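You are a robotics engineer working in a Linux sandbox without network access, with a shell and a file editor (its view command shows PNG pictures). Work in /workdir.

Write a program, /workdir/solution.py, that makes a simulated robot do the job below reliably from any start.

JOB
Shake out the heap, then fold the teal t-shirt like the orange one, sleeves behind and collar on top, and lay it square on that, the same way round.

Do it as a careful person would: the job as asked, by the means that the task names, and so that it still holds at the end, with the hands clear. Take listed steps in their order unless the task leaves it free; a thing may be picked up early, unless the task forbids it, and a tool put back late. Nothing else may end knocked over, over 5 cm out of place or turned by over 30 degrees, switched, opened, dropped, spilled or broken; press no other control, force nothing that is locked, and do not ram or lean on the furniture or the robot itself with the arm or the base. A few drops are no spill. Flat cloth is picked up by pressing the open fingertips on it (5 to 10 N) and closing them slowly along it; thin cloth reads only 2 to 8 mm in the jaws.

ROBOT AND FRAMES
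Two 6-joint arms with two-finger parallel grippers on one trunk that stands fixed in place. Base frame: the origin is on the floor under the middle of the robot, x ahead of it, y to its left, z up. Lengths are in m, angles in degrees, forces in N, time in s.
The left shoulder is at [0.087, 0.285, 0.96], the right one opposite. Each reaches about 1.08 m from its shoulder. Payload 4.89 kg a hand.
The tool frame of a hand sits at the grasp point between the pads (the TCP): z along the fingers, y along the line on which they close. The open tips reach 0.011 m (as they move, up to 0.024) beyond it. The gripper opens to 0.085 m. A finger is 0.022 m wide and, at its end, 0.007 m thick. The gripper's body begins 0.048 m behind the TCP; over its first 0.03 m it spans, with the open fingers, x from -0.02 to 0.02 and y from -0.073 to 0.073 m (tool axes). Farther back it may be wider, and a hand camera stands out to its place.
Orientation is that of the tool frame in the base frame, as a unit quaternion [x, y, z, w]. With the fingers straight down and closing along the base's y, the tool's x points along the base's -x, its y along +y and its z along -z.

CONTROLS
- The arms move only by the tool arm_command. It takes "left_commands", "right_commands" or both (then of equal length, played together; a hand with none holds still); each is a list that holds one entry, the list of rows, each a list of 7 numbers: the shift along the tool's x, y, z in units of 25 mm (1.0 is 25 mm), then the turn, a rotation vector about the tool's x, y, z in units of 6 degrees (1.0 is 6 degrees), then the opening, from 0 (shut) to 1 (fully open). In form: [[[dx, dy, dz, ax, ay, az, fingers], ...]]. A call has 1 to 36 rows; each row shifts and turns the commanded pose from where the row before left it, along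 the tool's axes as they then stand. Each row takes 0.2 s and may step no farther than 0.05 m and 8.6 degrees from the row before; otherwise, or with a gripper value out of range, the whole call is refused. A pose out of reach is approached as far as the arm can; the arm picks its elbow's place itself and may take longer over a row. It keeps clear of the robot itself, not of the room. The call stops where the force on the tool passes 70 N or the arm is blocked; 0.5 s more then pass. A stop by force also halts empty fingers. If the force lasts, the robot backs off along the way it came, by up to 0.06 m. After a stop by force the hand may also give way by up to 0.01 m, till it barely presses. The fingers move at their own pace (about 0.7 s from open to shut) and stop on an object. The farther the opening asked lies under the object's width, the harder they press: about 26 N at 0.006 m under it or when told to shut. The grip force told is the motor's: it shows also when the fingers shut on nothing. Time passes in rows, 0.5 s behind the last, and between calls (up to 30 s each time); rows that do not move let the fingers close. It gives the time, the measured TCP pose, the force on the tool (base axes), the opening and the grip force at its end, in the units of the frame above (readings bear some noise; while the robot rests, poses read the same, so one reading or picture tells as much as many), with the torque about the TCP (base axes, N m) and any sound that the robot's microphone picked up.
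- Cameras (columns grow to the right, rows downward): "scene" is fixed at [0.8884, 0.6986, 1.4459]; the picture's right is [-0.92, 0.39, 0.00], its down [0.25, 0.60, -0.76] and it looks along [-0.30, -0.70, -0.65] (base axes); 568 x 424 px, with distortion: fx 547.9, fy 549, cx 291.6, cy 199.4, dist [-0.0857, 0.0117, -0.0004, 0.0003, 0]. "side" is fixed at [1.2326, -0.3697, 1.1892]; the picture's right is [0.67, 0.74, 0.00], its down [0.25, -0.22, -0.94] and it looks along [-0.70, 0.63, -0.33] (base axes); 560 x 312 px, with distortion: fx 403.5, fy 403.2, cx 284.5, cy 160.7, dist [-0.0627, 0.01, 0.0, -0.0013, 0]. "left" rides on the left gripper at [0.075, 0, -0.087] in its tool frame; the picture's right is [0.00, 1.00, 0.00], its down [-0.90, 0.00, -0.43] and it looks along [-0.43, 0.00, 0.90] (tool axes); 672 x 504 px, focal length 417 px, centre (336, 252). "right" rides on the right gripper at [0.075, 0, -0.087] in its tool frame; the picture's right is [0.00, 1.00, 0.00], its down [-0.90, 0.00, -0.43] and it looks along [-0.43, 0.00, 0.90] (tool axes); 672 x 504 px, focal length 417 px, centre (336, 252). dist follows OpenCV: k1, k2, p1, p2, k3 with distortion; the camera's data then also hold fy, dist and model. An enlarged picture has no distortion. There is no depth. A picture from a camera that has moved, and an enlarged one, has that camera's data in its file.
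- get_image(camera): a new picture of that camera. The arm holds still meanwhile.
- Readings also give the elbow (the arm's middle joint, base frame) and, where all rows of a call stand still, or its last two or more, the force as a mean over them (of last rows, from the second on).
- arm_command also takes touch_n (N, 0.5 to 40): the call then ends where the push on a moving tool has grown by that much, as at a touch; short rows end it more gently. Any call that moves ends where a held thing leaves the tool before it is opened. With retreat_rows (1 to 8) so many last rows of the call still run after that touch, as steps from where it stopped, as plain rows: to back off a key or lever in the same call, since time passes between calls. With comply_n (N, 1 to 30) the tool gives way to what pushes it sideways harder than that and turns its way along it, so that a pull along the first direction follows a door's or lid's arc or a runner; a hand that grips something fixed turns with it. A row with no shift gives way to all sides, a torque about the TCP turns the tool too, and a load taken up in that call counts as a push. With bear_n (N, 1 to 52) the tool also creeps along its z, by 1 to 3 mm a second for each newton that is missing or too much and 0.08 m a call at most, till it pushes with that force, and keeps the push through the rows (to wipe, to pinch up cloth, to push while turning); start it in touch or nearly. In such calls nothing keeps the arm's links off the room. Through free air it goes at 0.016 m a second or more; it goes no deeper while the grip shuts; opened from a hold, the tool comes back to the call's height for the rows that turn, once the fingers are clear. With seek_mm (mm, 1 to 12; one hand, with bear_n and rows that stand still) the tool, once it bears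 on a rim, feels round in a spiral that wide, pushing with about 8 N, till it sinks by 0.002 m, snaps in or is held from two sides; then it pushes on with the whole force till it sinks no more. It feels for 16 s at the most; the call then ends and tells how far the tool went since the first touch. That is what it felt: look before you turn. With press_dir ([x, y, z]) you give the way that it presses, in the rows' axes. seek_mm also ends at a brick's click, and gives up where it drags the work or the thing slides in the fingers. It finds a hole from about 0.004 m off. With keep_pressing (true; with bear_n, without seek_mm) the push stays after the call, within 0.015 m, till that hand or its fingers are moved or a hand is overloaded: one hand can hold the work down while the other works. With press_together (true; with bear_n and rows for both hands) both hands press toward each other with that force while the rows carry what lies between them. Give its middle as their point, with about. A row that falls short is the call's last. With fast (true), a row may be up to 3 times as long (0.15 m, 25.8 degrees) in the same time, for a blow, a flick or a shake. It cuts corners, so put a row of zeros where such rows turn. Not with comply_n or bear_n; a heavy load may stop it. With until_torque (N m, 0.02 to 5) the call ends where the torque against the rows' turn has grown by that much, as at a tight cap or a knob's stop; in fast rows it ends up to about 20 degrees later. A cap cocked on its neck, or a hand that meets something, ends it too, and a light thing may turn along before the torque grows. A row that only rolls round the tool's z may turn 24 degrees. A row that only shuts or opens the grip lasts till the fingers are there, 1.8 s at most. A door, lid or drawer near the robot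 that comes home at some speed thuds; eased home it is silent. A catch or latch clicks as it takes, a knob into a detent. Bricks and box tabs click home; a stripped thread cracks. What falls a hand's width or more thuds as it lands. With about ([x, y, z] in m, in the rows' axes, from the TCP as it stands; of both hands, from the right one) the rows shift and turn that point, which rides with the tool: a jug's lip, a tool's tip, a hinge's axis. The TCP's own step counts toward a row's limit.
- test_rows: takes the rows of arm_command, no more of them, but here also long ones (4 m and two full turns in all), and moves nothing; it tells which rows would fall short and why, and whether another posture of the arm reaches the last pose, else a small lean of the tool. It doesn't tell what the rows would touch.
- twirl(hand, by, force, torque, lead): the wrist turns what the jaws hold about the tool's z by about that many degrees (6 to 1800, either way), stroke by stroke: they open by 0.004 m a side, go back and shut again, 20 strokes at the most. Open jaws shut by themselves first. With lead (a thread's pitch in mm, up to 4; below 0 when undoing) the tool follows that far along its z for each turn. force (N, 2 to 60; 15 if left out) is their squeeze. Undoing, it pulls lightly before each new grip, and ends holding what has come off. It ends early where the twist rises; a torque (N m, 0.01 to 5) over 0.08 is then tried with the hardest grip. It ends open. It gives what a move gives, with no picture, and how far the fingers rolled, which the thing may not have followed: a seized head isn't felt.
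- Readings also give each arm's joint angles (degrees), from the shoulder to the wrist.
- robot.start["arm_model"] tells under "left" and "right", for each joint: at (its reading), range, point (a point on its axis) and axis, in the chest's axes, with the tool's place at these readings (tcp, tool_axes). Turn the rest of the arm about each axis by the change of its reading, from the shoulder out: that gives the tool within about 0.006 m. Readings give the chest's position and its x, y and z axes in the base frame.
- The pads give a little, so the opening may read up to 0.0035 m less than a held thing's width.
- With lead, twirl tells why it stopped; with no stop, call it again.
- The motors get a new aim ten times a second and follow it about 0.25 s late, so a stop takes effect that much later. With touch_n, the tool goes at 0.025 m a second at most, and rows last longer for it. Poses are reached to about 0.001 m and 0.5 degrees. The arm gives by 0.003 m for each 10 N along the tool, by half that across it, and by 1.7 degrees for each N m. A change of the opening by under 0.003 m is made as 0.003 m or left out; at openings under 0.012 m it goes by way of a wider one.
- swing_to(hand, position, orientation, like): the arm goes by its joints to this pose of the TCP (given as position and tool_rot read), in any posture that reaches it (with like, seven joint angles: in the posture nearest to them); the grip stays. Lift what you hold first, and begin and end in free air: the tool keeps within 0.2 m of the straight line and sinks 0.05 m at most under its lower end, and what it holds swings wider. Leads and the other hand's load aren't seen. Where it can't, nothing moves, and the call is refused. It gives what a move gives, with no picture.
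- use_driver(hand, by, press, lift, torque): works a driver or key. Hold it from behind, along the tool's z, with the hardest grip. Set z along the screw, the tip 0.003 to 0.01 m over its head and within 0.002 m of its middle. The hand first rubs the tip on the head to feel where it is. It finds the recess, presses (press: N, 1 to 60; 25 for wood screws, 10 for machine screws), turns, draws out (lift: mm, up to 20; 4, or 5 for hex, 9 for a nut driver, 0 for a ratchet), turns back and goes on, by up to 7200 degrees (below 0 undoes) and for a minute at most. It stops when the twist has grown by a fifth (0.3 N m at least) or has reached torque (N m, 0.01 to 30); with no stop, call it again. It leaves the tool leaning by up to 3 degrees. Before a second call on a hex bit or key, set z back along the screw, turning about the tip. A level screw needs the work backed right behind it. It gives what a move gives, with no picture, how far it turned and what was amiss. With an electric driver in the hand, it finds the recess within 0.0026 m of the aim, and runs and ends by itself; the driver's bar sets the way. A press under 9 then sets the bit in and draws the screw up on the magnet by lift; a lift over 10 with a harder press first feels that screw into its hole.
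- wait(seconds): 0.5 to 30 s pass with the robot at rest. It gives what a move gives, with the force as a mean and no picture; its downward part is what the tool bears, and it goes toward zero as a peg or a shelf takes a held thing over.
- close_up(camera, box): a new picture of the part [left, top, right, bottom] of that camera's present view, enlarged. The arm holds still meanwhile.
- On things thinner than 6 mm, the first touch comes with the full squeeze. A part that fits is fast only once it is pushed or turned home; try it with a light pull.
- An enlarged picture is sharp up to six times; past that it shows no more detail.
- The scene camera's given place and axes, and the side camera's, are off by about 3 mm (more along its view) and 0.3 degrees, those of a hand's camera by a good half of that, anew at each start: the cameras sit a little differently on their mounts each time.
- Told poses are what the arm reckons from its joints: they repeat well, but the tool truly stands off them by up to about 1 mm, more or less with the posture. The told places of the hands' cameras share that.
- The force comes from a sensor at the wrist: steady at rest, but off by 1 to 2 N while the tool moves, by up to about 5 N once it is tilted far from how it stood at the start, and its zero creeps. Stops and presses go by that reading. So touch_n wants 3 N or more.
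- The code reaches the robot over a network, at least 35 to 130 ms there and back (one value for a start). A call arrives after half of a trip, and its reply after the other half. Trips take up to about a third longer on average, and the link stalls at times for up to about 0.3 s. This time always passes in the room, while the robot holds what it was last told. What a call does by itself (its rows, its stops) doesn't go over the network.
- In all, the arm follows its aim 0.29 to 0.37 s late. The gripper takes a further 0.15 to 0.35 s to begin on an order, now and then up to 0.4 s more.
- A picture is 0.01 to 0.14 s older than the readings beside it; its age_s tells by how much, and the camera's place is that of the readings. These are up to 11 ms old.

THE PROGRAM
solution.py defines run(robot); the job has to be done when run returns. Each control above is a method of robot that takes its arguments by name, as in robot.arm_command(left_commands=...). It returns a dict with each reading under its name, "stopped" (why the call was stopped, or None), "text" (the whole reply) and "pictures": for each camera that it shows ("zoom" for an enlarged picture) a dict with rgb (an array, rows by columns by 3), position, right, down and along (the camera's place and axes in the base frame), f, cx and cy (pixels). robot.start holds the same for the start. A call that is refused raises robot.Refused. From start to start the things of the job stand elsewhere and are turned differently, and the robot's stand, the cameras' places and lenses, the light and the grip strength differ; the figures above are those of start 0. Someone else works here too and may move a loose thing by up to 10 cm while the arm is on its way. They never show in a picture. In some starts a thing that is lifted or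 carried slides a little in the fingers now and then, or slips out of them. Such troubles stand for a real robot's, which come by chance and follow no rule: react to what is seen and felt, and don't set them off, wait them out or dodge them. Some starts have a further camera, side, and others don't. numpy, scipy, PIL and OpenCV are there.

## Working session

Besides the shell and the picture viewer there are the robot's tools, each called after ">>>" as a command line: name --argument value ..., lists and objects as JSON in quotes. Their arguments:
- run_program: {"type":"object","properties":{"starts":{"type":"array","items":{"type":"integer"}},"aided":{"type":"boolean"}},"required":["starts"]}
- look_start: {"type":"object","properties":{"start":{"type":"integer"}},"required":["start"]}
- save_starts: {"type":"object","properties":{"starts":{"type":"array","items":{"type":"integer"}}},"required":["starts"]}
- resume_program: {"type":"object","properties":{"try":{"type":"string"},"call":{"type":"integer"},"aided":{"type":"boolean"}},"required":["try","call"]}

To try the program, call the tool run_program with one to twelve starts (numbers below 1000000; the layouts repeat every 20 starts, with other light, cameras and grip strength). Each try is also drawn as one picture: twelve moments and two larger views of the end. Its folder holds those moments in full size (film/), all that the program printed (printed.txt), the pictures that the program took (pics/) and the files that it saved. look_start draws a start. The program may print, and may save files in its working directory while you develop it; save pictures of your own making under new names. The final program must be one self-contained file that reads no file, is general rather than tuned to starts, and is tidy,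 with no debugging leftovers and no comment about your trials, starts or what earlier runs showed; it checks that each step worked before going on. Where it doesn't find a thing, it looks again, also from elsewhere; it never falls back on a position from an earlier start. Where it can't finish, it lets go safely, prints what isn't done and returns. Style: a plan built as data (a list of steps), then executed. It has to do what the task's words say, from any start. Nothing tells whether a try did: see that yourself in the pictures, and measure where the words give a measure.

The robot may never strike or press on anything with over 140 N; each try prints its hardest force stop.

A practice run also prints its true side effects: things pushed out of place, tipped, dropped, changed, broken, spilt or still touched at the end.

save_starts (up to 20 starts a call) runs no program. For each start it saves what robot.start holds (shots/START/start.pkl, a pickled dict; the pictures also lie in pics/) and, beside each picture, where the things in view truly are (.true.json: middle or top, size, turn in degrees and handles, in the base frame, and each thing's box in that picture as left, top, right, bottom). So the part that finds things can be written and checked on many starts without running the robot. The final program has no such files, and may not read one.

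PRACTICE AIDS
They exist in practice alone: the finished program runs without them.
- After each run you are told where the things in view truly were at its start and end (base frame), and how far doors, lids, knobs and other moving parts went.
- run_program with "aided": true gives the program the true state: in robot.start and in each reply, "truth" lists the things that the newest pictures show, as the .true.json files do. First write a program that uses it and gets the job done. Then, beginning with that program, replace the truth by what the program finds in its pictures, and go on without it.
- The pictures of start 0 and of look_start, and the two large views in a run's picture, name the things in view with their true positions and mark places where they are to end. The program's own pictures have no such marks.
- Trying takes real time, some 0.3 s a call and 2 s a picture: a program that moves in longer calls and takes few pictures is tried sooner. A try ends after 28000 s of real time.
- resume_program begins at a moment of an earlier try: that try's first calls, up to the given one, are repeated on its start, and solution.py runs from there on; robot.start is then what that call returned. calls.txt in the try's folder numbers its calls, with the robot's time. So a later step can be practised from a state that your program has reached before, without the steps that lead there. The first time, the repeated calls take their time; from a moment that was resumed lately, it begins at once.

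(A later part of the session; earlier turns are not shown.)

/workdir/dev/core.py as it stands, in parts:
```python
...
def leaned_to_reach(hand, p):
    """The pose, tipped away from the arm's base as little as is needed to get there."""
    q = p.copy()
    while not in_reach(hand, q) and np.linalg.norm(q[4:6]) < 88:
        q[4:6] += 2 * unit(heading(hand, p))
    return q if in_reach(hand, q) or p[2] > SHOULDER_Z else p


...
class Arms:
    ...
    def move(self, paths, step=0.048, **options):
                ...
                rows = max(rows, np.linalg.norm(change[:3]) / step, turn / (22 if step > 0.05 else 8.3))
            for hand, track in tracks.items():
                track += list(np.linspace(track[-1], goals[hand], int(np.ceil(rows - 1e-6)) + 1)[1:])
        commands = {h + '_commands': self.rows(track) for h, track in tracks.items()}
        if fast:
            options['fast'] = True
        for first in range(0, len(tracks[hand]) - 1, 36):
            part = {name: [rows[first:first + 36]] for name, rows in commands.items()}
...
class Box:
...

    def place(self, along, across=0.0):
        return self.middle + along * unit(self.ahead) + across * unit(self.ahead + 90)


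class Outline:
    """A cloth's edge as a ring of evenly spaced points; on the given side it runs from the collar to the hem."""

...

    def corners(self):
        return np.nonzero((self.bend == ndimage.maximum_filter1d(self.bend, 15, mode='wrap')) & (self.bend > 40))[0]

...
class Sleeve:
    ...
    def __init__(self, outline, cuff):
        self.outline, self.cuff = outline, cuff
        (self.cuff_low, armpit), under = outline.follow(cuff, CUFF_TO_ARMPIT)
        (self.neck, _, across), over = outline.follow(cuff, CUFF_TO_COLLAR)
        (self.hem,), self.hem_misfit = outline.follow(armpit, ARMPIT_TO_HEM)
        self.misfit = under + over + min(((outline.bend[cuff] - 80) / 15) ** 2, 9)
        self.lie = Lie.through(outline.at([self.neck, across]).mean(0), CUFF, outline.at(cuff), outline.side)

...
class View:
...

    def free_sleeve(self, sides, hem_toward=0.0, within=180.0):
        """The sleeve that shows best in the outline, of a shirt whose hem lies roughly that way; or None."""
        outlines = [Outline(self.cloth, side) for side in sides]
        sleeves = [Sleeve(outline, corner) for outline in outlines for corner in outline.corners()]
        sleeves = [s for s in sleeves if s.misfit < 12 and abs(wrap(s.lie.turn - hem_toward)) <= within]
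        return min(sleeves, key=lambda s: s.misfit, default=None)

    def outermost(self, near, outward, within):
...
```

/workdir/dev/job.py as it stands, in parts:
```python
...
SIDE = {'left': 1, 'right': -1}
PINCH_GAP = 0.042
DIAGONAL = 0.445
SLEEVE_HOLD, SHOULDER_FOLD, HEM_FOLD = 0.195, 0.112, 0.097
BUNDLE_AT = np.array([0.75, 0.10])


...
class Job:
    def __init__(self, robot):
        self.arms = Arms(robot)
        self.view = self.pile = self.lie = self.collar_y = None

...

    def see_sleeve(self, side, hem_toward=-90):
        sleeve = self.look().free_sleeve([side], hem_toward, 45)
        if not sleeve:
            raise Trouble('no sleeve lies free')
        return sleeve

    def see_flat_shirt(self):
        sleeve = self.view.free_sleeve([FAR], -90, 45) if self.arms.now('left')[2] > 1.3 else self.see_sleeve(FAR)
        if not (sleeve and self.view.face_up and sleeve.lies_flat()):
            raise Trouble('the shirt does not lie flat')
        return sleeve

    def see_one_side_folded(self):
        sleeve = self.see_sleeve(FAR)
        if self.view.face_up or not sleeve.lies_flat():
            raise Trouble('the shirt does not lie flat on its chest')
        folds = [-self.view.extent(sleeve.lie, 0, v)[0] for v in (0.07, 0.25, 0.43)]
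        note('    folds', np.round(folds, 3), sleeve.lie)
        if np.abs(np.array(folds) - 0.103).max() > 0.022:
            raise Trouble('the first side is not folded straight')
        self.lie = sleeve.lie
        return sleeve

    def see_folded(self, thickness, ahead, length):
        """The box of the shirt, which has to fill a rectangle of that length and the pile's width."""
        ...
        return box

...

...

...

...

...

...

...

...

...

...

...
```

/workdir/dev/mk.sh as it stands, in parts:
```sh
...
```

View /workdir/mine/m.png

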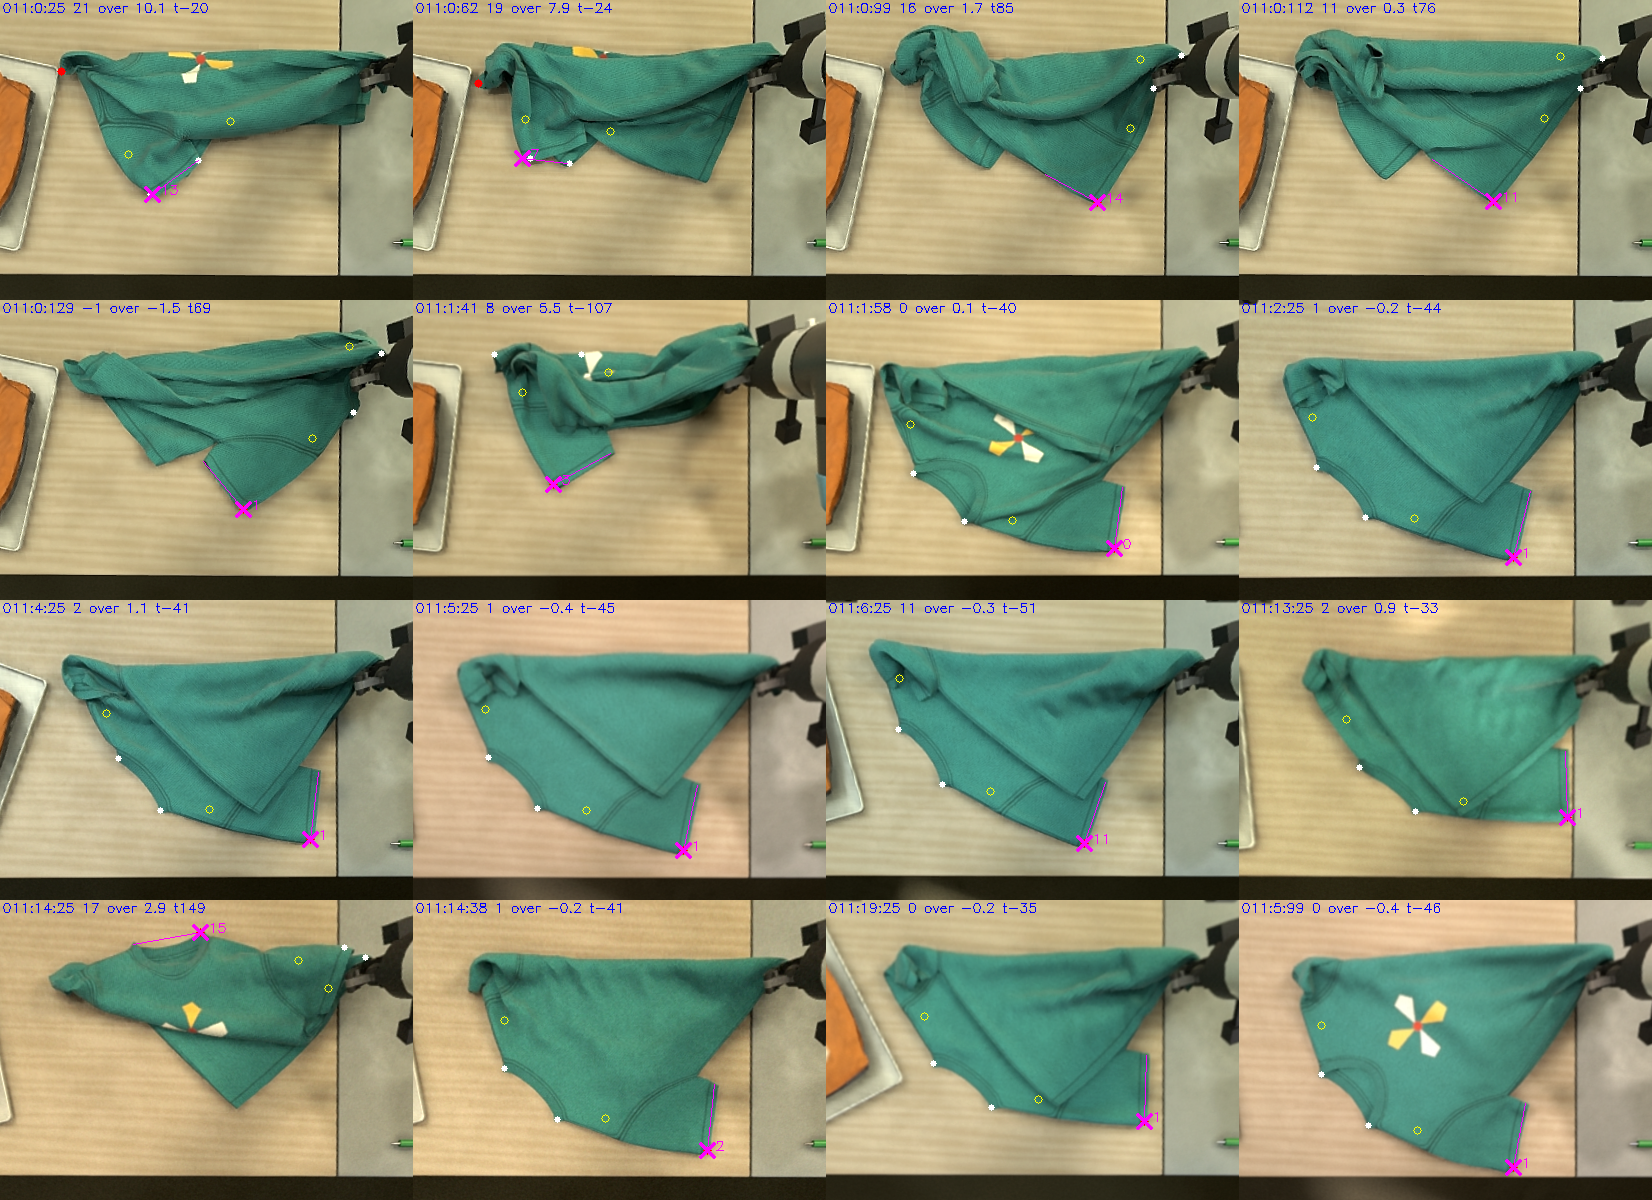

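```bash
cd /workdir; python3 - <<'E'
s=open('dev/core.py').read()
s=s.replace('''    """The pose, tipped away from the arm's base as little as is needed to get there."""
    q = p.copy()
    while not in_reach(hand, q) and np.linalg.norm(q[4:6]) < 88:
        q[4:6] += 2 * unit(heading(hand, p))
    return q if in_reach(hand, q) or p[2] > SHOULDER_Z else p
''','''    """The pose, tipped away from the arm's base as little as is needed to get there; failing that, nearer."""
    q, away = p.copy(), unit(heading(hand, p))
    while not in_reach(hand, q) and np.linalg.norm(q[4:6]) < (88 if p[2] > SHOULDER_Z else 50):
        q[4:6] += 2 * away
    while not in_reach(hand, q) and (q[:2] - ARM_BASE[hand]) @ away > 0.3:
        q[:2] -= 0.005 * away
    return q
''')
s=s.replace('''            for hand, track in tracks.items():
                self.yaw[hand] = (track[first][3] + track[first:first + 37][-1][3]) / 2
            if self.readings['stopped'] and 'touch_n' not in options:
                self.gap = self.gaps_as_read()
                raise Trouble(self.readings['stopped'])
''','''            short = 0.0
            for hand, track in tracks.items():
                goal = track[first:first + 37][-1]
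                self.yaw[hand] = (track[first][3] + goal[3]) / 2
                short = max(short, np.linalg.norm(self.now(hand)[:3] - goal[:3]))
            if short > 0.008 and 'touch_n' not in options: note('    short', round(short, 3), self.readings['text'][-300:].replace('\\n', ' / '))
            if 'touch_n' not in options and (self.readings['stopped'] or short > 0.04):
                self.gap = self.gaps_as_read()
                raise Trouble(self.readings['stopped'] or 'a hand did not get where it was sent')
''')
s=s.replace('''    def corners(self):
''','''    def inside(self, index, further, depth):
        along = self.at(index, further + 0.02) - self.at(index, further - 0.02)
        return self.at(index, further) + depth * unit(angle_of(along) - 90 * self.side)

    def corners(self):
''')
s=s.replace('''        (self.cuff_low, armpit), under = outline.follow(cuff, CUFF_TO_ARMPIT)
''','''        (_, armpit), under = outline.follow(cuff, CUFF_TO_ARMPIT)
''')
s=s.replace('''        self.misfit = under + over + min(((outline.bend[cuff] - 80) / 15) ** 2, 9)
''','''        corner = min(((outline.bend[cuff] - 80) / 15) ** 2, 9)
        crooked = 0.12 - np.linalg.norm(outline.at(cuff, -0.12) - outline.at(cuff))
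        self.cuff_misfit = corner + under + min((crooked / 0.006) ** 2, 9)
        self.misfit = corner + under + over
''')
s=s.replace('''    def free_sleeve(self, sides, hem_toward=0.0, within=180.0):
        """The sleeve that shows best in the outline, of a shirt whose hem lies roughly that way; or None."""
        outlines = [Outline(self.cloth, side) for side in sides]
        sleeves = [Sleeve(outline, corner) for outline in outlines for corner in outline.corners()]
        sleeves = [s for s in sleeves if s.misfit < 12 and abs(wrap(s.lie.turn - hem_toward)) <= within]
        return min(sleeves, key=lambda s: s.misfit, default=None)
''','''    def sleeves(self, side):
        outline = Outline(self.cloth, side)
        return [Sleeve(outline, corner) for corner in outline.corners()]

    def free_sleeve(self, side, hem_toward):
        """The sleeve that shows best in the outline, of a shirt whose hem lies roughly that way; or None."""
        sleeves = [s for s in self.sleeves(side) if s.misfit < 12 and abs(wrap(s.lie.turn - hem_toward)) <= 45]
        return min(sleeves, key=lambda s: s.misfit, default=None)

    def cuff_spot(self, least_x):
        """A spot beyond that x close to the corner that looks most like a cuff, and the edge's direction there; or None."""
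        for sleeve in sorted(self.sleeves(NEAR) + self.sleeves(FAR), key=lambda s: s.cuff_misfit):
            spot, on = (sleeve.outline.inside(sleeve.cuff, back, 0.022) for back in (-0.07, -0.06))
            if spot[0] > least_x:
                return spot, angle_of(on - spot)
        return None
''')
s=s.replace('''    def place(self, along, across=0.0):
        return self.middle + along * unit(self.ahead) + across * unit(self.ahead + 90)
''','''    def place(self, along, across=0.0):
        return self.middle + along * unit(self.ahead) + across * unit(self.ahead + 90)

    def lie(self):
        return Lie(self.place(self.length / 2), self.ahead + 180)
''')
open('dev/core.py','w').write(s)

j=open('dev/job_v4.py').read()
j=j.replace('''DIAGONAL = 0.445
SLEEVE_HOLD, SHOULDER_FOLD, HEM_FOLD = 0.195, 0.112, 0.097
BUNDLE_AT = np.array([0.75, 0.10])
''','''SLEEVE_HOLD, SHOULDER_HOLD = 0.195, 0.125
SHOULDER_FOLD, HEM_FOLD, HALF_WIDTH = 0.114, 0.104, 0.105
HEM_TUCK, HALF_FOLD, FOLDED_LENGTH = 0.10, 0.236, 0.244
TURN_AT = np.array([0.77, 0.10])
''')
a=j.index('    def see_sleeve('); b=j.index('    # ---- taking hold')
j=j[:a]+'''    def see_sleeve(self, side, hem_toward=-90):
        sleeve = self.look().free_sleeve(side, hem_toward)
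        if not sleeve:
            raise Trouble('no sleeve lies free')
        return sleeve

    def see_flat_shirt(self):
        sleeve = self.view.free_sleeve(FAR, -90) if self.arms.now('left')[2] > 1.3 else self.see_sleeve(FAR)
        if not (sleeve and self.view.face_up and sleeve.lies_flat()):
            raise Trouble('the shirt does not lie flat')
        return sleeve

    def see_far_fold(self):
        """The lie of a shirt whose far edge is a straight fold beside its print."""
        view, lie = self.look(), Lie(np.array([0.77, self.collar_y]), -90)
        vs = np.linspace(0.08, 0.42, 9)
        us = np.array([view.extent(lie, 0, v)[1] for v in vs])
        slope, u = np.polyfit(vs, us, 1)
        lie = Lie(lie.place((u - HALF_WIDTH, 0)), -90 + np.degrees(np.arctan(slope)))
        lie.origin = lie.place((0, lie.in_pattern(view.points)[:, 1].min()))
        crooked = np.abs(us - u - slope * vs).max()
        if not view.face_up:
            raise Trouble('the shirt does not lie chest up')
        note('    folds', round(crooked, 3), lie.in_pattern(view.chest_print.mean(0)).round(3), view.extent(lie, 1, 0).round(3), view.extent(lie, 1, -0.11).round(3), lie)
        if crooked > 0.012 or abs(lie.in_pattern(view.chest_print.mean(0))[0]) > 0.025:
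            raise Trouble('the first side is not folded straight')
        return lie

    def see_folded(self, thickness, ahead, length):
        """The box of the shirt, which has to fill a rectangle of that length and the pile's width."""
        view = self.look(TABLE_Z + thickness)
        box = Box.around(view.points, ahead)
        note('    box', np.round([*box.middle, box.ahead, box.length, box.width, view.area / (box.length * box.width)], 3).tolist())
        if abs(box.length - length) > 0.06 or abs(box.width - 2 * HALF_WIDTH) > 0.06 or view.area < 0.7 * box.length * box.width:
            raise Trouble('the folds do not lie square')
        return box

'''+j[b:]
a=j.index('    def pick_up('); b=j.index('    def hang_from(')
j=j[:a]+'''    def pick_up(self):
        """Takes a heap by its top and a spread shirt by a sleeve; returns the hand that has it."""
        for hand in HANDS:
            if self.lifting(hand):
                return hand
        if self.arms.holds('right'):
            self.let_go('right', gap=0.05)
        view = self.look()
        cuff = view.cuff_spot(TABLE_EDGE + 0.025) if view.area > 0.045 else None
        if cuff and self.surface_at(cuff[0]) == TABLE_Z:
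            spot, along = cuff
            hand = 'left' if np.linalg.norm(spot - ARM_BASE['left']) < 0.93 or spot[1] > 0 else 'right'
            self.arms.move({OTHER[hand]: [first_watch(OTHER[hand])]}, step=0.12)
            self.pinch({hand: pose(spot, yaw=wrap(along + 90 - heading(hand, spot), 180) + heading(hand, spot))})
            return hand
        camera = self.arms.now('left')[:2] - [CAMERA_IN_TOOL[0], 0]
        spot = camera + (view.points.mean(0) - camera) * 0.93
        hand = 'left' if spot[1] > 0.35 or np.linalg.norm(spot - ARM_BASE['right']) > 1.05 else 'right'
        watch = {OTHER[hand]: [first_watch(OTHER[hand])]}
        if view.area < 0.04:
            grip = leaned_to_reach(hand, pose(spot, TABLE_Z + 0.085, heading(hand, spot), (0, 0), OPEN))
            self.arms.move({hand: [advanced(grip, -0.11, OPEN)], **watch}, step=0.12)
            self.arms.move({hand: [grip] + shutting(grip)})
        if not self.arms.holds(hand):
            spot = view.innermost(TABLE_EDGE + 0.01)
            self.arms.move(watch, step=0.12)
            self.pinch({hand: pose(spot, yaw=heading(hand, spot))}, self.surface_at(spot) + 0.025)
        return hand

    def surface_at(self, xy):
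        on_tray = np.all(np.abs(self.pile.lie().in_pattern(xy) - [0, self.pile.length / 2]) < [0.16, 0.18])
        return PILE_TOP if on_tray else TABLE_Z

'''+j[b:]
j=j.replace('''        for turn in range(4):
            self.hang_from(holder)''','''        for turn in range(3):
            self.hang_from(holder)''').replace("if length >= DIAGONAL or turn == 3:","if length > 0.38 or turn == 2:")
a=j.index('    def draw_out('); b=j.index('# ------------------------------------------------------------------ the plan')
j=j[:a]+'''    def shake_and_lay(self, shoulder_u, hem_u):
        """Shakes the shirt by one side and lays it down from its lower edge on, drawing it toward the robot."""
        line, top = self.lift_line(shoulder_u, hem_u, 0.405 + 0.55 * (SLEEVE_HOLD - shoulder_u))
        extra = shoulder_u - hem_u
        self.carry([line.at(0.86 + dx, top + dz, 10, (0, extra)) for dx, dz in SWINGS], 0.14)
        path = [(1.02, top - 0.01, 90), (0.93, hem_u + HEM[0] + 0.04, 90), (0.63, 0.06, 135), (0.585, 0.036, 170)]
        self.carry([line.at(x, height, 40, extra * unit(slant)) for x, height, slant in path])
        self.let_go(*HANDS)

    def pinch_side(self, lie, shoulder, hem):
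        self.pinch({'left': pose(shoulder, yaw=wrap(lie.turn)), 'right': pose(hem, yaw=min(wrap(lie.turn + 180), 100))})

    def shake_out(self):
        """Shakes the shirt by its free sleeve and the hem corner that the right hand still holds."""
        sleeve = self.see_sleeve(NEAR, -60)
        self.check_held('right')
        self.pinch({'left': pose(sleeve.shoulder_spot(SLEEVE_HOLD), yaw=wrap(sleeve.lie.turn))})
        self.shake_and_lay(SLEEVE_HOLD, HEM[0] - 0.015)

    def shoulder_spot(self, lie, u):
        return lie.place((u, self.view.extent(lie, 1, u)[0] + 0.025))

    def far_hem_corner(self, lie):
        return self.view.outermost(lie.place(HEM), lie.direction((0.5, 0.87)), 0.2)

    def shake_by_shoulders(self, lie):
        """Lets the shirt hang by both shoulders, so that folds drop out of its hem; returns how it then lies."""
        near = min(SHOULDER_HOLD, lie.origin[0] - TABLE_EDGE - 0.025)
        if near < COLLAR[0]:
            raise Trouble('a shoulder hangs over the edge of the table')
        yaw = wrap(lie.turn + 90)
        self.pinch({'left': pose(self.shoulder_spot(lie, SHOULDER_HOLD), yaw=yaw, gap=0.034),
                    'right': pose(self.shoulder_spot(lie, -near), yaw=yaw, lean=35 * unit(yaw), gap=0.034)})

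        def held(y, height, lean):
            return {'left': pose((0.85, y), TABLE_Z + height - 0.3 * (SHOULDER_HOLD - near) * height, 0, (lean, 0)),
                    'right': pose((0.85 - SHOULDER_HOLD - near, y), TABLE_Z + height, 0, (35 + lean, 0))}
        self.carry([held(0.28, 0.12, 0), held(0.12, 0.52, 35)], (0.048, 0.07))
        self.carry([held(0.12 + dy, 0.52 + dz, 35) for dy, dz in SWINGS], 0.14)
        self.arms.picture('scene')
        end = self.collar_y - 0.04
        self.carry([held(end - 0.43, 0.49, 45), held(end - 0.36, 0.40, 40), held(end - 0.04, 0.07, 0), held(end, 0.04, 0)])
        self.let_go(*HANDS)
        self.look()
        return Lie(np.array([0.85 - SHOULDER_HOLD, self.collar_y]), -90)

    def spread(self):
        """Turns the shirt over by its far side until it lies flat, chest up."""
        if any(self.arms.holds(h) for h in HANDS):
            raise Trouble('the shirt hangs from one hand')
        for turn in range(5):
            sleeve = self.see_sleeve(FAR)
            flat, lie = sleeve.lies_flat(), sleeve.lie
            if flat and self.view.face_up:
                return
            corner = sleeve.outline.at(sleeve.hem) if sleeve.hem_misfit < 3 else self.far_hem_corner(lie)
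            shoulder, u = sleeve.shoulder_spot(SLEEVE_HOLD), SLEEVE_HOLD
            if not flat and (turn % 2 or lie.in_pattern(corner)[1] < 0.36):
                lie = self.shake_by_shoulders(lie)
                corner, shoulder, u = self.far_hem_corner(lie), self.shoulder_spot(lie, SHOULDER_HOLD), SHOULDER_HOLD
            self.pinch_side(lie, shoulder, corner - lie.direction((0.025, 0.02)))
            self.shake_and_lay(u, HEM[0] - 0.03)
        raise Trouble('the shirt does not come to lie flat')

    # ---- folding

    def fold_far_side(self):
        """Lifts the far fold line, so that the sleeve drops behind, and lays the shirt away from the robot."""
        sleeve = self.see_flat_shirt()
        hem = sleeve.outline.at(sleeve.hem, HEM[0] - HEM_FOLD) - sleeve.lie.direction((0, 0.015))
        self.pinch_side(sleeve.lie, sleeve.shoulder_spot(SHOULDER_FOLD), hem)
        line, top = self.lift_line(SHOULDER_FOLD, HEM_FOLD, 0.455)
        path = [(0.50, top, 90), (0.51, 0.36, 90), (0.815, 0.065, 45), (0.85, 0.036, 10)]
        self.carry([line.at(x, height, -20, (SHOULDER_FOLD - HEM_FOLD) * unit(slant)) for x, height, slant in path])
        self.let_go(*HANDS, brush=(0.04, 0))

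    def carry_fold(self, way, taut, path):
        """Carries a pinched fold line; path lists how far it has gone that way, its height, and its lean that way."""
        starts = {h: self.arms.now(h) for h in HANDS}
        apart = taut * unit(angle_of(starts['left'] - starts['right']))
        self.carry([{h: pose(p[:2] + by * way + SIDE[h] * apart, TABLE_Z + height, lean=p[4:6] + lean * way)
                     for h, p in starts.items()} for by, height, lean in path], 0.035)

    def fold_near_side(self):
        """Lifts the near fold line till the sleeve hangs free, and lays the shirt back over it."""
        lie = self.see_far_fold()
        hem = lie.place((-HALF_WIDTH - 0.002, self.view.extent(lie, 1, -HALF_WIDTH)[1] - 0.017))
        self.pinch_side(lie, self.shoulder_spot(lie, -HALF_WIDTH - 0.008), hem)
        self.carry_fold(lie.direction((1, 0)), 0.01,
                        [(0.03, 0.07, 0), (0.19, 0.21, 0), (0.19, 0.211, 0), (0.045, 0.065, 35), (0.008, 0.036, 40)])
        self.let_go(*HANDS)

    def pinch_across(self, lie, v):
        near, far = self.view.extent(lie, 0, v)
        yaw = wrap(lie.turn + 90)
        self.pinch({'left': pose(lie.place((near + VAR['inset'], v)), yaw=yaw, lean=35 * unit(yaw), gap=VAR['gap']),
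                    'right': pose(lie.place((far - VAR['inset'], v)), yaw=yaw + 180, lean=18 * unit(yaw), gap=VAR['gap'])}, TABLE_Z + 0.007)

    def tuck_hem(self):
        """Lifts the strip near its end till the hem hangs free, and lays it back over that."""
        box = self.see_folded(0.007, 90, HEM[1])
        lie, t = box.lie(), VAR['tuck']
        self.pinch_across(lie, box.length - t)
        self.carry_fold(unit(box.ahead), 0.003, [(0.02, 0.07, 0), (t + 0.04, t + 0.04, 0), (t + 0.04, t + 0.041, 0),
                                                 (t, t + 0.003, 5), (0.04, 0.065, 15), (0.008, 0.042, 15)])
        self.arms.picture('scene')
        self.let_go(*HANDS, brush=-0.03 * unit(box.ahead))

    def fold_in_half(self):
        """Draws the chest over the tucked hem, so that the whole lower half rolls behind."""
        box = self.see_folded(0.009, 90, HEM[1] - VAR['tuck'])
        self.pinch_across(box.lie(), HALF_FOLD)
        radius = box.length - HALF_FOLD - 0.008
        self.carry_fold(-unit(box.ahead), 0.003, [(radius * (1 - unit(a)[0]), 0.043 + VAR['arc'] * radius * unit(a)[1], -a / 12)
                                                  for a in np.linspace(20, 180, 9)])
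        self.arms.picture('scene')
        self.let_go(*HANDS, brush=-VAR['brush'] * unit(box.ahead))

    # ---- onto the pile

    def slide(self, stops, surface, hands):
        """Presses open fingertips on the folded shirt and slides it through the stops, each a middle and a direction."""
        def on(middle, ahead):
            if len(hands) == 1:
                return {'left': pose(middle, KEEP, ahead - 45, (0, 0), OPEN)}
            way = unit(ahead + 45)
            return {h: pose(middle + SIDE[h] * 0.075 * way, KEEP, ahead + 45 - 180 * (h == 'left'), -SIDE[h] * 15 * way, OPEN) for h in hands}
        holds = [on(*stop) for stop in stops]
        self.come_down({h: resting(p, surface) for h, p in holds[0].items()})
        self.arms.move({h: [self.arms.now(h)] * 5 + [p[h] for p in holds[1:]] for h in hands}, step=0.016, bear_n=VAR['press'])
        self.arms.picture('scene')
        self.arms.move({h: [pose(z=surface + 0.09)] for h in hands})

    def turn_round(self):
        """Turns the folded shirt on the table till its collar points away from the robot."""
        box = self.see_folded(0.012, 90, FOLDED_LENGTH)
        if VAR['hands']:
            stops = [(box.middle + part * (TURN_AT - box.middle), box.ahead * min(1, 1.2 * (1 - part))) for part in np.linspace(0, 1, 7)]
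            self.slide(stops, TABLE_Z + 0.01, HANDS[:VAR['hands']])

    def sweep(self, box, gap=0.05):
        """Pins the folded shirt with one finger, and sweeps all layers of its left edge against that with the other."""
        out = unit(box.ahead + 90)
        p = resting(pose(box.place(0, box.width / 2 + 0.008 - gap / 2), 0, box.ahead, -8 * out, gap), TABLE_Z + 0.002)
        self.come_down({'left': p})
        p = self.arms.now('left')
        parts = [min(1, k / 5) for k in range(1, 9)]
        path = [pose(p[:2] - (part * (gap / 2 - 0.002) + 0.0004 * k) * out, lean=-(8 + 17 * part) * out, gap=gap * (1 - part)) for k, part in enumerate(parts)]
        self.arms.move({'left': [p] * 4 + path}, bear_n=7)
        self.check_taken('left')

    def lay_on_pile(self):
        """Takes the folded shirt by its left edge and draws it onto the pile, its other edge trailing."""
        self.see_pile()
        box, pile, depth = self.see_folded(0.012, 0 if VAR['hands'] else 90, FOLDED_LENGTH), self.pile, 0.03
        out, left = unit(box.ahead + 90), unit(pile.ahead + 90)
        if VAR['grip'] == 'scoop':
            self.scoop({'left': pose(box.place(0, box.width / 2), 0, box.ahead, -55 * out)}, depth)
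            lean, last = 55, 55
        else:
            self.sweep(box)
            lean, last = 40, 10
        self.arms.picture('scene')
        reach, rise = box.width - depth, VAR['rise']
        run = np.sqrt(reach ** 2 - rise ** 2)
        start, end = box.place(0, -box.width / 2), pile.place(0, -box.width / 2)
        pull = np.linalg.norm(end - start)
        trail = CubicHermiteSpline([0, 1], [start, end], [pull * out, 1.3 * pull * left])
        holds = []
        for part in np.linspace(0.18, 0.98, 14) ** 2:
            way = angle_of(trail(part, 1)) % 360
            at = trail(part) + run * unit(way)
            floor = np.interp((end - at) @ left, (0.06, 0.2), (PILE_TOP, TABLE_Z))
            holds.append(pose(at, floor + rise * min(1, 0.5 + 2 * part) + 0.01, way - 90, -lean * unit(way)))
        holds += [pose(end + (reach - back) * left, PILE_TOP + height, pile.ahead, -tip * left)
                  for back, height, tip in [(0.012, 0.055, (lean + last) / 2), (0, 0.036, last)]]
        self.carry([{'left': p} for p in holds[:8]], 0.03)
        self.arms.picture('scene')
        self.carry([{'left': p} for p in holds[8:]], 0.03)
        self.let_go('left', gap=0.035 if VAR['grip'] == 'scoop' else 0.045)

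    def square_up(self):
        pile = self.pile
        for attempt in range(3):
            view = self.look(PILE_TOP + 0.012, (OVER_PILE,))
            box = Box.around(view.points, pile.ahead)
            off = box.middle - pile.middle
            note('    result', np.round([off @ unit(pile.ahead), off @ unit(pile.ahead + 90), box.ahead - pile.ahead, box.length, box.width, view.area / (box.length * box.width)], 3).tolist(), pile)
            if attempt == 0:
                self.side_view()
            if attempt == 2 or (attempt and np.linalg.norm(off) < 0.006 and abs(box.ahead - pile.ahead) < 3):
                break
            self.slide([(box.middle, box.ahead), (pile.middle, pile.ahead)], PILE_TOP + 0.012, ['left'])
        self.side_view()

    def side_view(self):
        self.arms.move({'left': [watching(np.append(self.pile.middle, PILE_TOP + 0.2), 0, 0.33) + pose((0, 0), 0, 0, (-35, 0), 0)]}, step=0.13)
        self.arms.picture('left')


'''+j[b:]
j=j.replace("PINCH_GAP = 0.042\n","PINCH_GAP = 0.042\nSWINGS = [(0.05, 0.05), (-0.04, 0), (0.05, 0.05), (-0.04, 0), (0, 0)]\n")
a=j.index("    Step('fold its first side"); b=j.index("    Step('lay it on the pile'")
j=j[:a]+'''    Step('fold its far side behind', Job.fold_far_side, Job.spread),
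    Step('fold its near side behind', Job.fold_near_side, Job.open_heap),
    Step('tuck its hem behind', Job.tuck_hem, Job.open_heap),
    Step('fold it in half', Job.fold_in_half, Job.open_heap),
    Step('turn it the way the pile lies', Job.turn_round, Job.open_heap),
'''+j[b:]
j=j.replace("self.view = self.pile = self.lie = self.collar_y = None","self.view = self.pile = self.collar_y = None")
j=j.replace("inside(-0.008, 0.06, 0.001), inside(depth + 0.012, 0.06, 0.001), inside(depth, 0.008, 0.002)","inside(-0.008, 0.06, 0.0), inside(depth + 0.012, 0.06, 0.0), inside(depth, 0.008, 0.001)")
open('dev/job.py','w').write(j)
E
cat > dev/e8.py <<'E'

VARS = {  # tuck, inset, gap, arc, brush, hands, press, grip, rise
 2:  (.10, .022, .036, .9, .025, 2, 5, 'sweep', .06),
 9:  (.10, .022, .042, .6, .025, 1, 5, 'scoop', .08),
 11: (.09, .022, .036, .75, .025, 0, 5, 'sweep', .06),
 4:  (.10, .018, .036, .6, .015, 2, 4, 'scoop', .06),
 6:  (.10, .022, .042, .9, .025, 0, 3, 'scoop', .06),
 14: (.09, .026, .036, .9, .015, 1, 4, 'sweep', .08),
 1:  (.10, .022, .036, .45, .025, 2, 3, 'sweep', .08),
 7:  (.10, .022, .036, .75, .025, 2, 7, 'scoop', .08),
 5:  (.10, .018, .042, .75, .025, 1, 7, 'sweep', .06),
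 13: (.10, .022, .036, .75, .015, 0, 5, 'sweep', .08),
 19: (.09, .022, .042, .6, .025, 2, 5, 'sweep', .06),
 0:  (.10, .022, .036, .9, .025, 2, 5, 'scoop', .06)}
VAR = {}
def run(robot):
    k = layout(robot)
    VAR.update(zip(('tuck', 'inset', 'gap', 'arc', 'brush', 'hands', 'press', 'grip', 'rise'), VARS[k]))
    note(k, VAR)
    robot = Spy(robot); robot.limit = 275
    for s in PLAN[-5:]: s.back_to = None
    try: execute(Job(robot), robot)
    except TimeUp as e: note('TROUBLE', repr(e))
    except Exception: note(traceback.format_exc())
E
dev/mk.sh dev/core.py dev/job.py dev/hooks.py dev/e8.py
cat > mine/t8.py <<'E'
import sys,os,glob; sys.path.insert(0,'/workdir/dev'); os.makedirs('/tmp/t',exist_ok=True); os.chdir('/tmp/t')
import stub,geo,numpy as np,cv2,traceback
G={}; exec(open('/workdir/solution.py').read(),G); G['_log']=sys.stdout
k=int(sys.argv[1])
L=lambda r,s,c: geo.load(glob.glob(f'/workdir/runs/{r}_start{s}/c{c:03d}*left.png')[0])
tips=iter([[.76,.05,1.2]]*2+[[.72,.18,1.0]]*2+[[.76,.05,.97]]*2+[[.72,.18,1.0]]*90)
G['lowest_tip']=lambda p,h: np.array(next(tips))
def synth(x,y,src,a=0,l=.244,w=.21,z=.752):
    p=dict(src); im=np.full_like(p['rgb'],150); c,s=np.cos(np.radians(a)),np.sin(np.radians(a))
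    def fill(P,col):
        P=np.array(P)@np.array([[c,s],[-s,c]])+[x,y]; cv2.fillPoly(im,[np.round(geo.project(p,np.c_[P,np.full(len(P),z)])[0]).astype(np.int32)],col)
    fill([[-l/2,-w/2],[l/2,-w/2],[l/2,w/2],[-l/2,w/2]],(40,120,105)); m=l/2-.165; fill([[m-.03,-.03],[m+.03,-.03],[m+.03,.03],[m-.03,.03]],(230,230,220))
    p['rgb']=im; return p
pile=geo.load(glob.glob(f'/workdir/runs/0[01][0167]_start{k}/c002*left.png')[0]); ov=L('010',14,67)
hands=G['VARS'][k][5]
opening=[L('011',2,4),L('011',2,25),L('011',2,35),L('011',2,45)]
if '-h' in sys.argv: opening=[L('011',2,4),L('011',0,25),L('011',0,25),L('011',13,25),L('011',13,35),L('011',2,35),L('011',2,45)]
seq=iter([pile,*opening,L('010',2,56),synth(.775,.13,ov,90,.48),synth(.775,.18,ov,90,.38),synth(.775,-.025,ov,90),pile,synth(.77,.1,ov) if hands else synth(.775,-.025,ov,90)]+[synth(.79,.6,pile,5,z=.797)]*5)
def pics(c,s):
    if c=='left' and s.r['left_position'][2]>1.3 and abs(s.r['left_position'][0]-.655)<.01: return next(seq)
    return pile
S=stub.Stub(pics,k); _a=S.arm_command
def a(**kw):
    o=_a(**kw)
    if '-q' in sys.argv: print('     q',S.q['left'].round(),S.q['right'].round())
    return o
S.arm_command=a
G['run'](S)
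E
sed -i 's/if d\[0\]<.03:/if d[0]<.05:/' dev/stub.py; python3 mine/t8.py 2 -h 2>&1 | cut -c1-170 | grep -v PIC | awk '/arms near/{n++; if(n<=2)print; next} {n=0; print}'
```

```text
built
2 {'tuck': 0.1, 'inset': 0.022, 'gap': 0.036, 'arc': 0.9, 'brush': 0.025, 'hands': 2, 'press': 5, 'grip': 'sweep', 'rise': 0.06}
1 1.2/0 see_pile.look | L 655,560,1315 o85.0 F0,0,0 | R 550,-200,1000 o85.0 F0,0,0 
3 2.6/0 pick_up.look | L 655,160,1315 o85.0 F0,0,0 | R 550,-200,1000 o85.0 F0,0,0 
5 4.4/0 open_heap.pick_up | L 604,321,1161 o85.0 F0,0,0 | R 760,216,930 o85.0 F0,0,0 
6 6.6/0 open_heap.pick_up | L 604,321,1161 o85.0 F0,0,0 | R 787,240,820 o3.0 F0,0,0 
7 9.4/1 open_heap.hang_from | L 604,321,1161 o85.0 F0,0,0 | R 760,50,1480 o3.0 F0,0,0 
9 10.6/1 open_heap.take_lowest | L 607,167,1241 o85.0 F0,0,0 | R 760,50,1480 o3.0 F0,0,0 
11 11.8/1 open_heap.take_lowest | L 574,100,1241 o85.0 F0,0,0 | R 760,50,1480 o3.0 F0,0,0 
13 14.4/1 open_heap.take_lowest | L 765,49,1199 o3.0 F0,0,0 | R 760,50,1480 o3.0 F0,0,0 
    length 0.28
14 17.4/1 open_heap.hand_over | L 750,239,1360 o3.0 F0,0,0 | R 667,-55,1360 o85.0 F0,0,0 
15 19.2/1 open_heap.hang_from | L 740,200,1480 o3.0 F0,0,0 | R 659,-102,1161 o85.0 F0,0,0 
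17 20.4/1 open_heap.take_lowest | L 740,200,1480 o3.0 F0,0,0 | R 623,47,1041 o85.0 F0,0,0 
19 21.6/1 open_heap.take_lowest | L 740,200,1480 o3.0 F0,0,0 | R 573,104,1041 o85.0 F0,0,0 
21 24.0/1 open_heap.take_lowest | L 740,200,1480 o3.0 F0,0,0 | R 724,182,999 o3.0 F0,0,0 
    length 0.481
22 28.6/1 open_heap.carry | L 885,373,790 o3.0 F0,0,0 | R 885,-93,790 o3.0 F0,0,0 
23 30.6/1 open_heap.let_go | L 868,373,874 o50.0 F0,0,0 | R 885,-93,790 o3.0 F0,0,0 
24 32.2/1 see_sleeve.look | L 655,160,1315 o85.0 F0,0,0 | R 885,-93,790 o3.0 F0,0,0 
    fit None none area 0.067 print 0
TROUBLE Trouble('no sleeve lies free')
26 34.2/1 pick_up.let_go | L 655,160,1315 o85.0 F0,0,0 | R 869,-99,874 o50.0 F0,0,0 
27 35.4/1 pick_up.look | L 655,160,1315 o85.0 F0,0,0 | R 550,-200,1000 o85.0 F0,0,0 
29 37.4/2 open_heap.pick_up | L 655,160,1315 o85.0 F0,0,0 | R 659,-102,1161 o85.0 F0,0,0 
30 40.0/2 pinch.come_down | L 767,270,767 o42.0 F0,0,0 | R 659,-102,1161 o85.0 F0,0,0 
31 43.0/2 pick_up.pinch | L 769,267,767 o3.0 F0,0,0 | R 659,-102,1161 o85.0 F0,0,0 
32 46.0/2 open_heap.hang_from | L 740,200,1480 o3.0 F0,0,0 | R 659,-102,1161 o85.0 F0,0,0 
34 47.2/2 open_heap.take_lowest | L 740,200,1480 o3.0 F0,0,0 | R 623,47,1011 o85.0 F0,0,0 
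36 48.4/2 open_heap.take_lowest | L 740,200,1480 o3.0 F0,0,0 | R 573,104,1011 o85.0 F0,0,0 
38 51.2/2 open_heap.take_lowest | L 740,200,1480 o3.0 F0,0,0 | R 764,52,969 o3.0 F0,0,0 
    length 0.532
39 55.8/2 open_heap.carry | L 885,380,790 o3.0 F0,0,0 | R 885,-100,790 o3.0 F0,0,0 
40 57.8/2 open_heap.let_go | L 868,380,874 o50.0 F0,0,0 | R 885,-100,790 o3.0 F0,0,0 
41 59.4/2 see_sleeve.look | L 655,160,1315 o85.0 F0,0,0 | R 885,-100,790 o3.0 F0,0,0 
    fit ([0.717, 0.243], -33, -1) 2.2 area 0.093 print 0
43 62.0/2 pinch.come_down | L 687,31,767 o42.0 F0,0,0 | R 885,-100,790 o3.0 F0,0,0 
44 65.0/2 shake_out.pinch | L 689,29,767 o3.0 F0,0,0 | R 885,-100,790 o3.0 F0,0,0 
45 67.6/3 lift_line.carry | L 820,282,1265 o3.0 F0,0,0 | R 820,42,1222 o3.0 F0,0,0 
46 75.0/3 shake_and_lay.lift_line | L 820,282,1265 o3.0 F0,0,0 | R 820,-123,1222 o3.0 F0,0,0 
    span 0.24 0.405
47 77.4/3 shake_and_lay.carry | L 860,282,1265 o3.0 F0,0,0 | R 860,-115,1222 o3.0 F0,0,0 
48 82.2/3 shake_and_lay.carry | L 543,282,783 o3.0 F0,0,0 | R 585,-115,776 o3.0 F0,0,0 
49 84.2/3 shake_and_lay.let_go | L 517,282,862 o30.0 F0,0,0 | R 559,-115,855 o30.0 F0,0,0 
   !! jump left 5 [0.655 0.16  1.315] [  1.  18. -40. -29.  -1.  16.]
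50 86.0/3 see_sleeve.look | L 655,160,1315 o85.0 F0,0,0 | R 550,-200,1000 o85.0 F0,0,0 
    fit ([0.747, 0.335], -98, 1) 0.3 area 0.109 print 0
    flat 9.0 [0.303 0.033 0.103]
   !! arms near 4 0.047 (0, 3) [0.86 0.26 0.85] [0.62 0.3  0.85]
   !! arms near 5 0.046 (0, 3) [0.86 0.26 0.85] [0.62 0.3  0.85]
52 88.6/4 pinch.come_down | L 863,261,768 o34.0 F0,0,0 | R 615,298,770 o34.0 F0,0,0 
53 91.6/4 shake_by_shoulders.pinch | L 866,260,768 o3.0 F0,0,0 | R 619,298,770 o3.0 F0,0,0 
54 94.0/4 shake_by_shoulders.carry | L 850,120,1260 o3.0 F0,0,0 | R 600,120,1260 o3.0 F0,0,0 
55 95.6/4 shake_by_shoulders.carry | L 850,120,1260 o3.0 F0,0,0 | R 600,120,1260 o3.0 F0,0,0 
   !! arms near 3 0.047 (1, 4) [ 0.85 -0.05  1.24] [ 0.6  -0.05  1.24]
   !! arms near 4 0.041 (1, 4) [ 0.85 -0.09  1.23] [ 0.6  -0.09  1.23]
57 100.2/4 shake_by_shoulders.carry | L 850,340,780 o3.0 F0,0,0 | R 600,340,780 o3.0 F0,0,0 
58 102.2/4 shake_by_shoulders.let_go | L 850,340,868 o30.0 F0,0,0 | R 577,340,861 o30.0 F0,0,0 
59 103.8/4 shake_by_shoulders.look | L 655,160,1315 o85.0 F0,0,0 | R 550,-200,1000 o85.0 F0,0,0 
61 106.4/4 pinch.come_down | L 850,277,767 o42.0 F0,0,0 | R 742,-101,767 o42.0 F0,0,0 
62 109.4/4 pinch_side.pinch | L 850,274,767 o3.0 F0,0,0 | R 742,-98,767 o3.0 F0,0,0 
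63 111.6/5 lift_line.carry | L 820,321,1195 o3.0 F0,0,0 | R 820,-71,1207 o3.0 F0,0,0 
64 114.4/5 shake_and_lay.lift_line | L 820,321,1195 o3.0 F0,0,0 | R 820,-122,1207 o3.0 F0,0,0 
    span 0.392 0.443
65 116.0/5 shake_and_lay.carry | L 860,321,1195 o3.0 F0,0,0 | R 860,-114,1207 o3.0 F0,0,0 
66 120.6/5 shake_and_lay.carry | L 597,321,774 o3.0 F0,0,0 | R 585,-114,776 o3.0 F0,0,0 
67 122.6/5 shake_and_lay.let_go | L 571,321,853 o30.0 F0,0,0 | R 559,-114,855 o30.0 F0,0,0 
68 124.4/5 see_sleeve.look | L 655,160,1315 o85.0 F0,0,0 | R 550,-200,1000 o85.0 F0,0,0 
    fit ([0.725, 0.353], -95, 1) -0.3 area 0.153 print 818
    flat 0.4 [0.476 0.014 0.017]
    fit ([0.725, 0.353], -95, 1) -0.3 area 0.153 print 818
    flat 0.4 [0.476 0.014 0.017]
70 127.0/5 pinch.come_down | L 837,295,767 o42.0 F0,0,0 | R 793,-106,767 o42.0 F0,0,0 
71 130.0/5 pinch_side.pinch | L 836,291,767 o3.0 F0,0,0 | R 793,-103,767 o3.0 F0,0,0 
72 132.0/6 lift_line.carry | L 820,327,1184 o3.0 F0,0,0 | R 820,-75,1174 o3.0 F0,0,0 
73 134.8/6 fold_far_side.lift_line | L 820,327,1184 o3.0 F0,0,0 | R 820,-128,1174 o3.0 F0,0,0 
    span 0.402 0.455
74 139.4/6 fold_far_side.carry | L 860,327,778 o3.0 F0,0,0 | R 850,-120,776 o3.0 F0,0,0 
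75 141.4/6 fold_far_side.let_go | L 900,327,828 o30.0 F0,0,0 | R 890,-120,826 o30.0 F0,0,0 
76 143.0/6 see_far_fold.look | L 655,160,1315 o85.0 F0,0,0 | R 550,-200,1000 o85.0 F0,0,0 
    folds 0.002 [-0.001  0.169] [0.015 0.485] [0.023 0.481] Lie(origin=array([0.75503954, 0.3633595 ]), turn=np.float64(-90.71896812161275), side=1)
78 145.6/6 pinch.come_down | L 641,317,767 o42.0 F0,0,0 | R 642,-99,767 o42.0 F0,0,0 
79 148.6/6 pinch_side.pinch | L 641,314,767 o3.0 F0,0,0 | R 642,-96,767 o3.0 F0,0,0 
80 152.8/7 carry_fold.carry | L 649,324,776 o3.0 F0,0,0 | R 650,-106,776 o3.0 F0,0,0 
81 154.8/7 fold_near_side.let_go | L 624,324,855 o30.0 F0,0,0 | R 625,-106,855 o30.0 F0,0,0 
82 156.6/7 see_folded.look | L 655,160,1315 o85.0 F0,0,0 | R 550,-200,1000 o85.0 F0,0,0 
    box [0.777, 0.13, 90.0, 0.486, 0.216, 0.996]
   !! arms near 5 0.041 (4, 3) [0.68 0.04 1.01] [ 0.76 -0.08  0.9 ]
   !! arms near 6 0.019 (3, 1) [0.68 0.03 0.96] [ 0.79 -0.05  0.89]
84 160.0/7 pinch.come_down | L 692,-13,773 o36.0 F0,0,0 | R 862,-13,773 o36.0 F0,0,0 
   !! arms near 0 0.029 (3, 1) [ 0.69 -0.01  0.77] [ 0.86 -0.01  0.77]
   !! arms near 1 0.029 (3, 1) [ 0.69 -0.01  0.77] [ 0.86 -0.01  0.77]
85 163.0/7 pinch_across.pinch | L 695,-13,773 o3.0 F0,0,0 | R 859,-13,773 o3.0 F0,0,0 
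   !! arms near 0 0.027 (3, 1) [ 0.69 -0.    0.79] [ 0.86 -0.    0.79]
   !! arms near 1 0.03 (3, 1) [0.69 0.01 0.81] [0.86 0.01 0.81]
86 166.4/7 carry_fold.carry | L 692,-5,782 o3.0 F0,0,0 | R 862,-5,782 o3.0 F0,0,0 
   !! arms near 0 0.029 (3, 1) [ 0.69 -0.01  0.78] [ 0.86 -0.01  0.78]
   !! arms near 1 0.029 (3, 1) [ 0.69 -0.01  0.78] [ 0.86 -0.01  0.78]
88 168.4/7 tuck_hem.let_go | L 692,-35,832 o30.0 F0,0,0 | R 862,-35,832 o30.0 F0,0,0 
   !! arms near 0 0.012 (3, 1) [ 0.69 -0.02  0.88] [ 0.83 -0.05  0.85]
   !! arms near 1 0.023 (3, 1) [0.68 0.   0.93] [ 0.8  -0.07  0.87]
89 171.0/7 see_folded.look | L 655,160,1315 o85.0 F0,0,0 | R 550,-200,1000 o85.0 F0,0,0 
    box [0.777, 0.181, 89.5, 0.384, 0.215, 0.992]
   !! arms near 6 0.038 (4, 3) [0.68 0.14 0.99] [0.77 0.04 0.9 ]
   !! arms near 7 0.03 (3, 2) [0.68 0.14 0.95] [0.8  0.07 0.88]
91 174.6/8 pinch.come_down | L 692,138,773 o36.0 F0,0,0 | R 860,136,774 o36.0 F0,0,0 
   !! arms near 0 0.033 (3, 1) [0.69 0.14 0.77] [0.86 0.14 0.77]
   !! arms near 1 0.033 (3, 1) [0.69 0.14 0.77] [0.86 0.14 0.77]
92 177.6/8 pinch_across.pinch | L 695,138,773 o3.0 F0,0,0 | R 857,136,774 o3.0 F0,0,0 
   !! arms near 0 0.03 (3, 1) [0.69 0.13 0.8 ] [0.86 0.13 0.8 ]
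   !! arms near 1 0.032 (3, 1) [0.69 0.13 0.83] [0.86 0.13 0.83]
93 181.8/8 carry_fold.carry | L 690,-143,783 o3.0 F0,0,0 | R 857,-144,783 o3.0 F0,0,0 
   !! arms near 0 0.014 (3, 1) [ 0.69 -0.14  0.78] [ 0.86 -0.15  0.78]
   !! arms near 1 0.014 (3, 1) [ 0.69 -0.14  0.78] [ 0.86 -0.15  0.78]
95 183.8/8 fold_in_half.let_go | L 689,-168,833 o30.0 F0,0,0 | R 857,-169,833 o30.0 F0,0,0 
   !! arms near 0 -0.002 (3, 1) [ 0.69 -0.14  0.88] [ 0.83 -0.17  0.85]
   !! arms near 1 0.011 (3, 1) [ 0.68 -0.1   0.93] [ 0.8  -0.18  0.87]
96 186.4/8 see_folded.look | L 655,160,1315 o85.0 F0,0,0 | R 550,-200,1000 o85.0 F0,0,0 
    box [0.775, -0.024, 90.0, 0.246, 0.212, 0.998]
98 189.4/9 slide.come_down | L 722,29,763 o85.0 F0,0,0 | R 828,-77,763 o85.0 F0,0,0 
99 194.4/9 turn_round.slide | L 823,153,763 o85.0 F0,0,0 | R 717,47,763 o85.0 F0,0,0 
101 195.4/9 turn_round.slide | L 823,153,840 o85.0 F0,0,0 | R 717,47,840 o85.0 F0,0,0 
102 197.4/9 see_pile.look | L 655,560,1315 o85.0 F0,0,0 | R 550,-200,1000 o85.0 F0,0,0 
104 198.8/9 see_folded.look | L 655,160,1315 o85.0 F0,0,0 | R 550,-200,1000 o85.0 F0,0,0 
    box [0.77, 0.101, 0.0, 0.246, 0.212, 0.999]
106 201.4/9 sweep.come_down | L 770,190,766 o50.0 F0,0,0 | R 550,-200,1000 o85.0 F0,0,0 
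107 204.4/9 lay_on_pile.sweep | L 770,164,766 o3.0 F0,0,0 | R 550,-200,1000 o85.0 F0,0,0 
109 207.2/9 lay_on_pile.carry | L 806,352,817 o3.0 F0,0,0 | R 550,-200,1000 o85.0 F0,0,0 
111 211.6/9 lay_on_pile.carry | L 746,707,821 o3.0 F0,0,0 | R 550,-200,1000 o85.0 F0,0,0 
112 213.6/9 lay_on_pile.let_go | L 744,714,908 o45.0 F0,0,0 | R 550,-200,1000 o85.0 F0,0,0 
113 215.0/9 square_up.look | L 655,560,1315 o85.0 F0,0,0 | R 550,-200,1000 o85.0 F0,0,0 
    result [0.024, -0.038, -6.5, 0.247, 0.213, 0.99] Box(middle=array([0.76063145, 0.63281899]), ahead=np.float64(11.227573696640384), length=np.float64(0.227803983962809
   !! jump left 0 [0.616 0.584 1.219] [ -7. -18.  42.  33.  -6.  -6.]
115 216.2/10 square_up.side_view | L 538,633,1026 o85.0 F0,0,0 | R 550,-200,1000 o85.0 F0,0,0 
117 218.6/10 slide.come_down | L 791,601,808 o85.0 F0,0,0 | R 550,-200,1000 o85.0 F0,0,0 
118 220.8/10 square_up.slide | L 761,633,808 o85.0 F0,0,0 | R 550,-200,1000 o85.0 F0,0,0 
120 221.8/10 square_up.slide | L 761,633,887 o85.0 F0,0,0 | R 550,-200,1000 o85.0 F0,0,0 
121 223.2/10 square_up.look | L 655,560,1315 o85.0 F0,0,0 | R 550,-200,1000 o85.0 F0,0,0 
    result [0.024, -0.038, -6.5, 0.247, 0.213, 0.99] Box(middle=array([0.76063145, 0.63281899]), ahead=np.float64(11.227573696640384), length=np.float64(0.227803983962809
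123 225.6/10 slide.come_down | L 791,601,808 o85.0 F0,0,0 | R 550,-200,1000 o85.0 F0,0,0 
124 227.8/10 square_up.slide | L 761,633,808 o85.0 F0,0,0 | R 550,-200,1000 o85.0 F0,0,0 
126 228.8/10 square_up.slide | L 761,633,887 o85.0 F0,0,0 | R 550,-200,1000 o85.0 F0,0,0 
127 230.2/10 square_up.look | L 655,560,1315 o85.0 F0,0,0 | R 550,-200,1000 o85.0 F0,0,0 
    result [0.024, -0.038, -6.5, 0.247, 0.213, 0.99] Box(middle=array([0.76063145, 0.63281899]), ahead=np.float64(11.227573696640384), length=np.float64(0.227803983962809
   !! jump left 0 [0.616 0.584 1.219] [ -7. -18.  42.  33.  -6.  -6.]
129 231.4/10 square_up.side_view | L 538,633,1026 o85.0 F0,0,0 | R 550,-200,1000 o85.0 F0,0,0 
```

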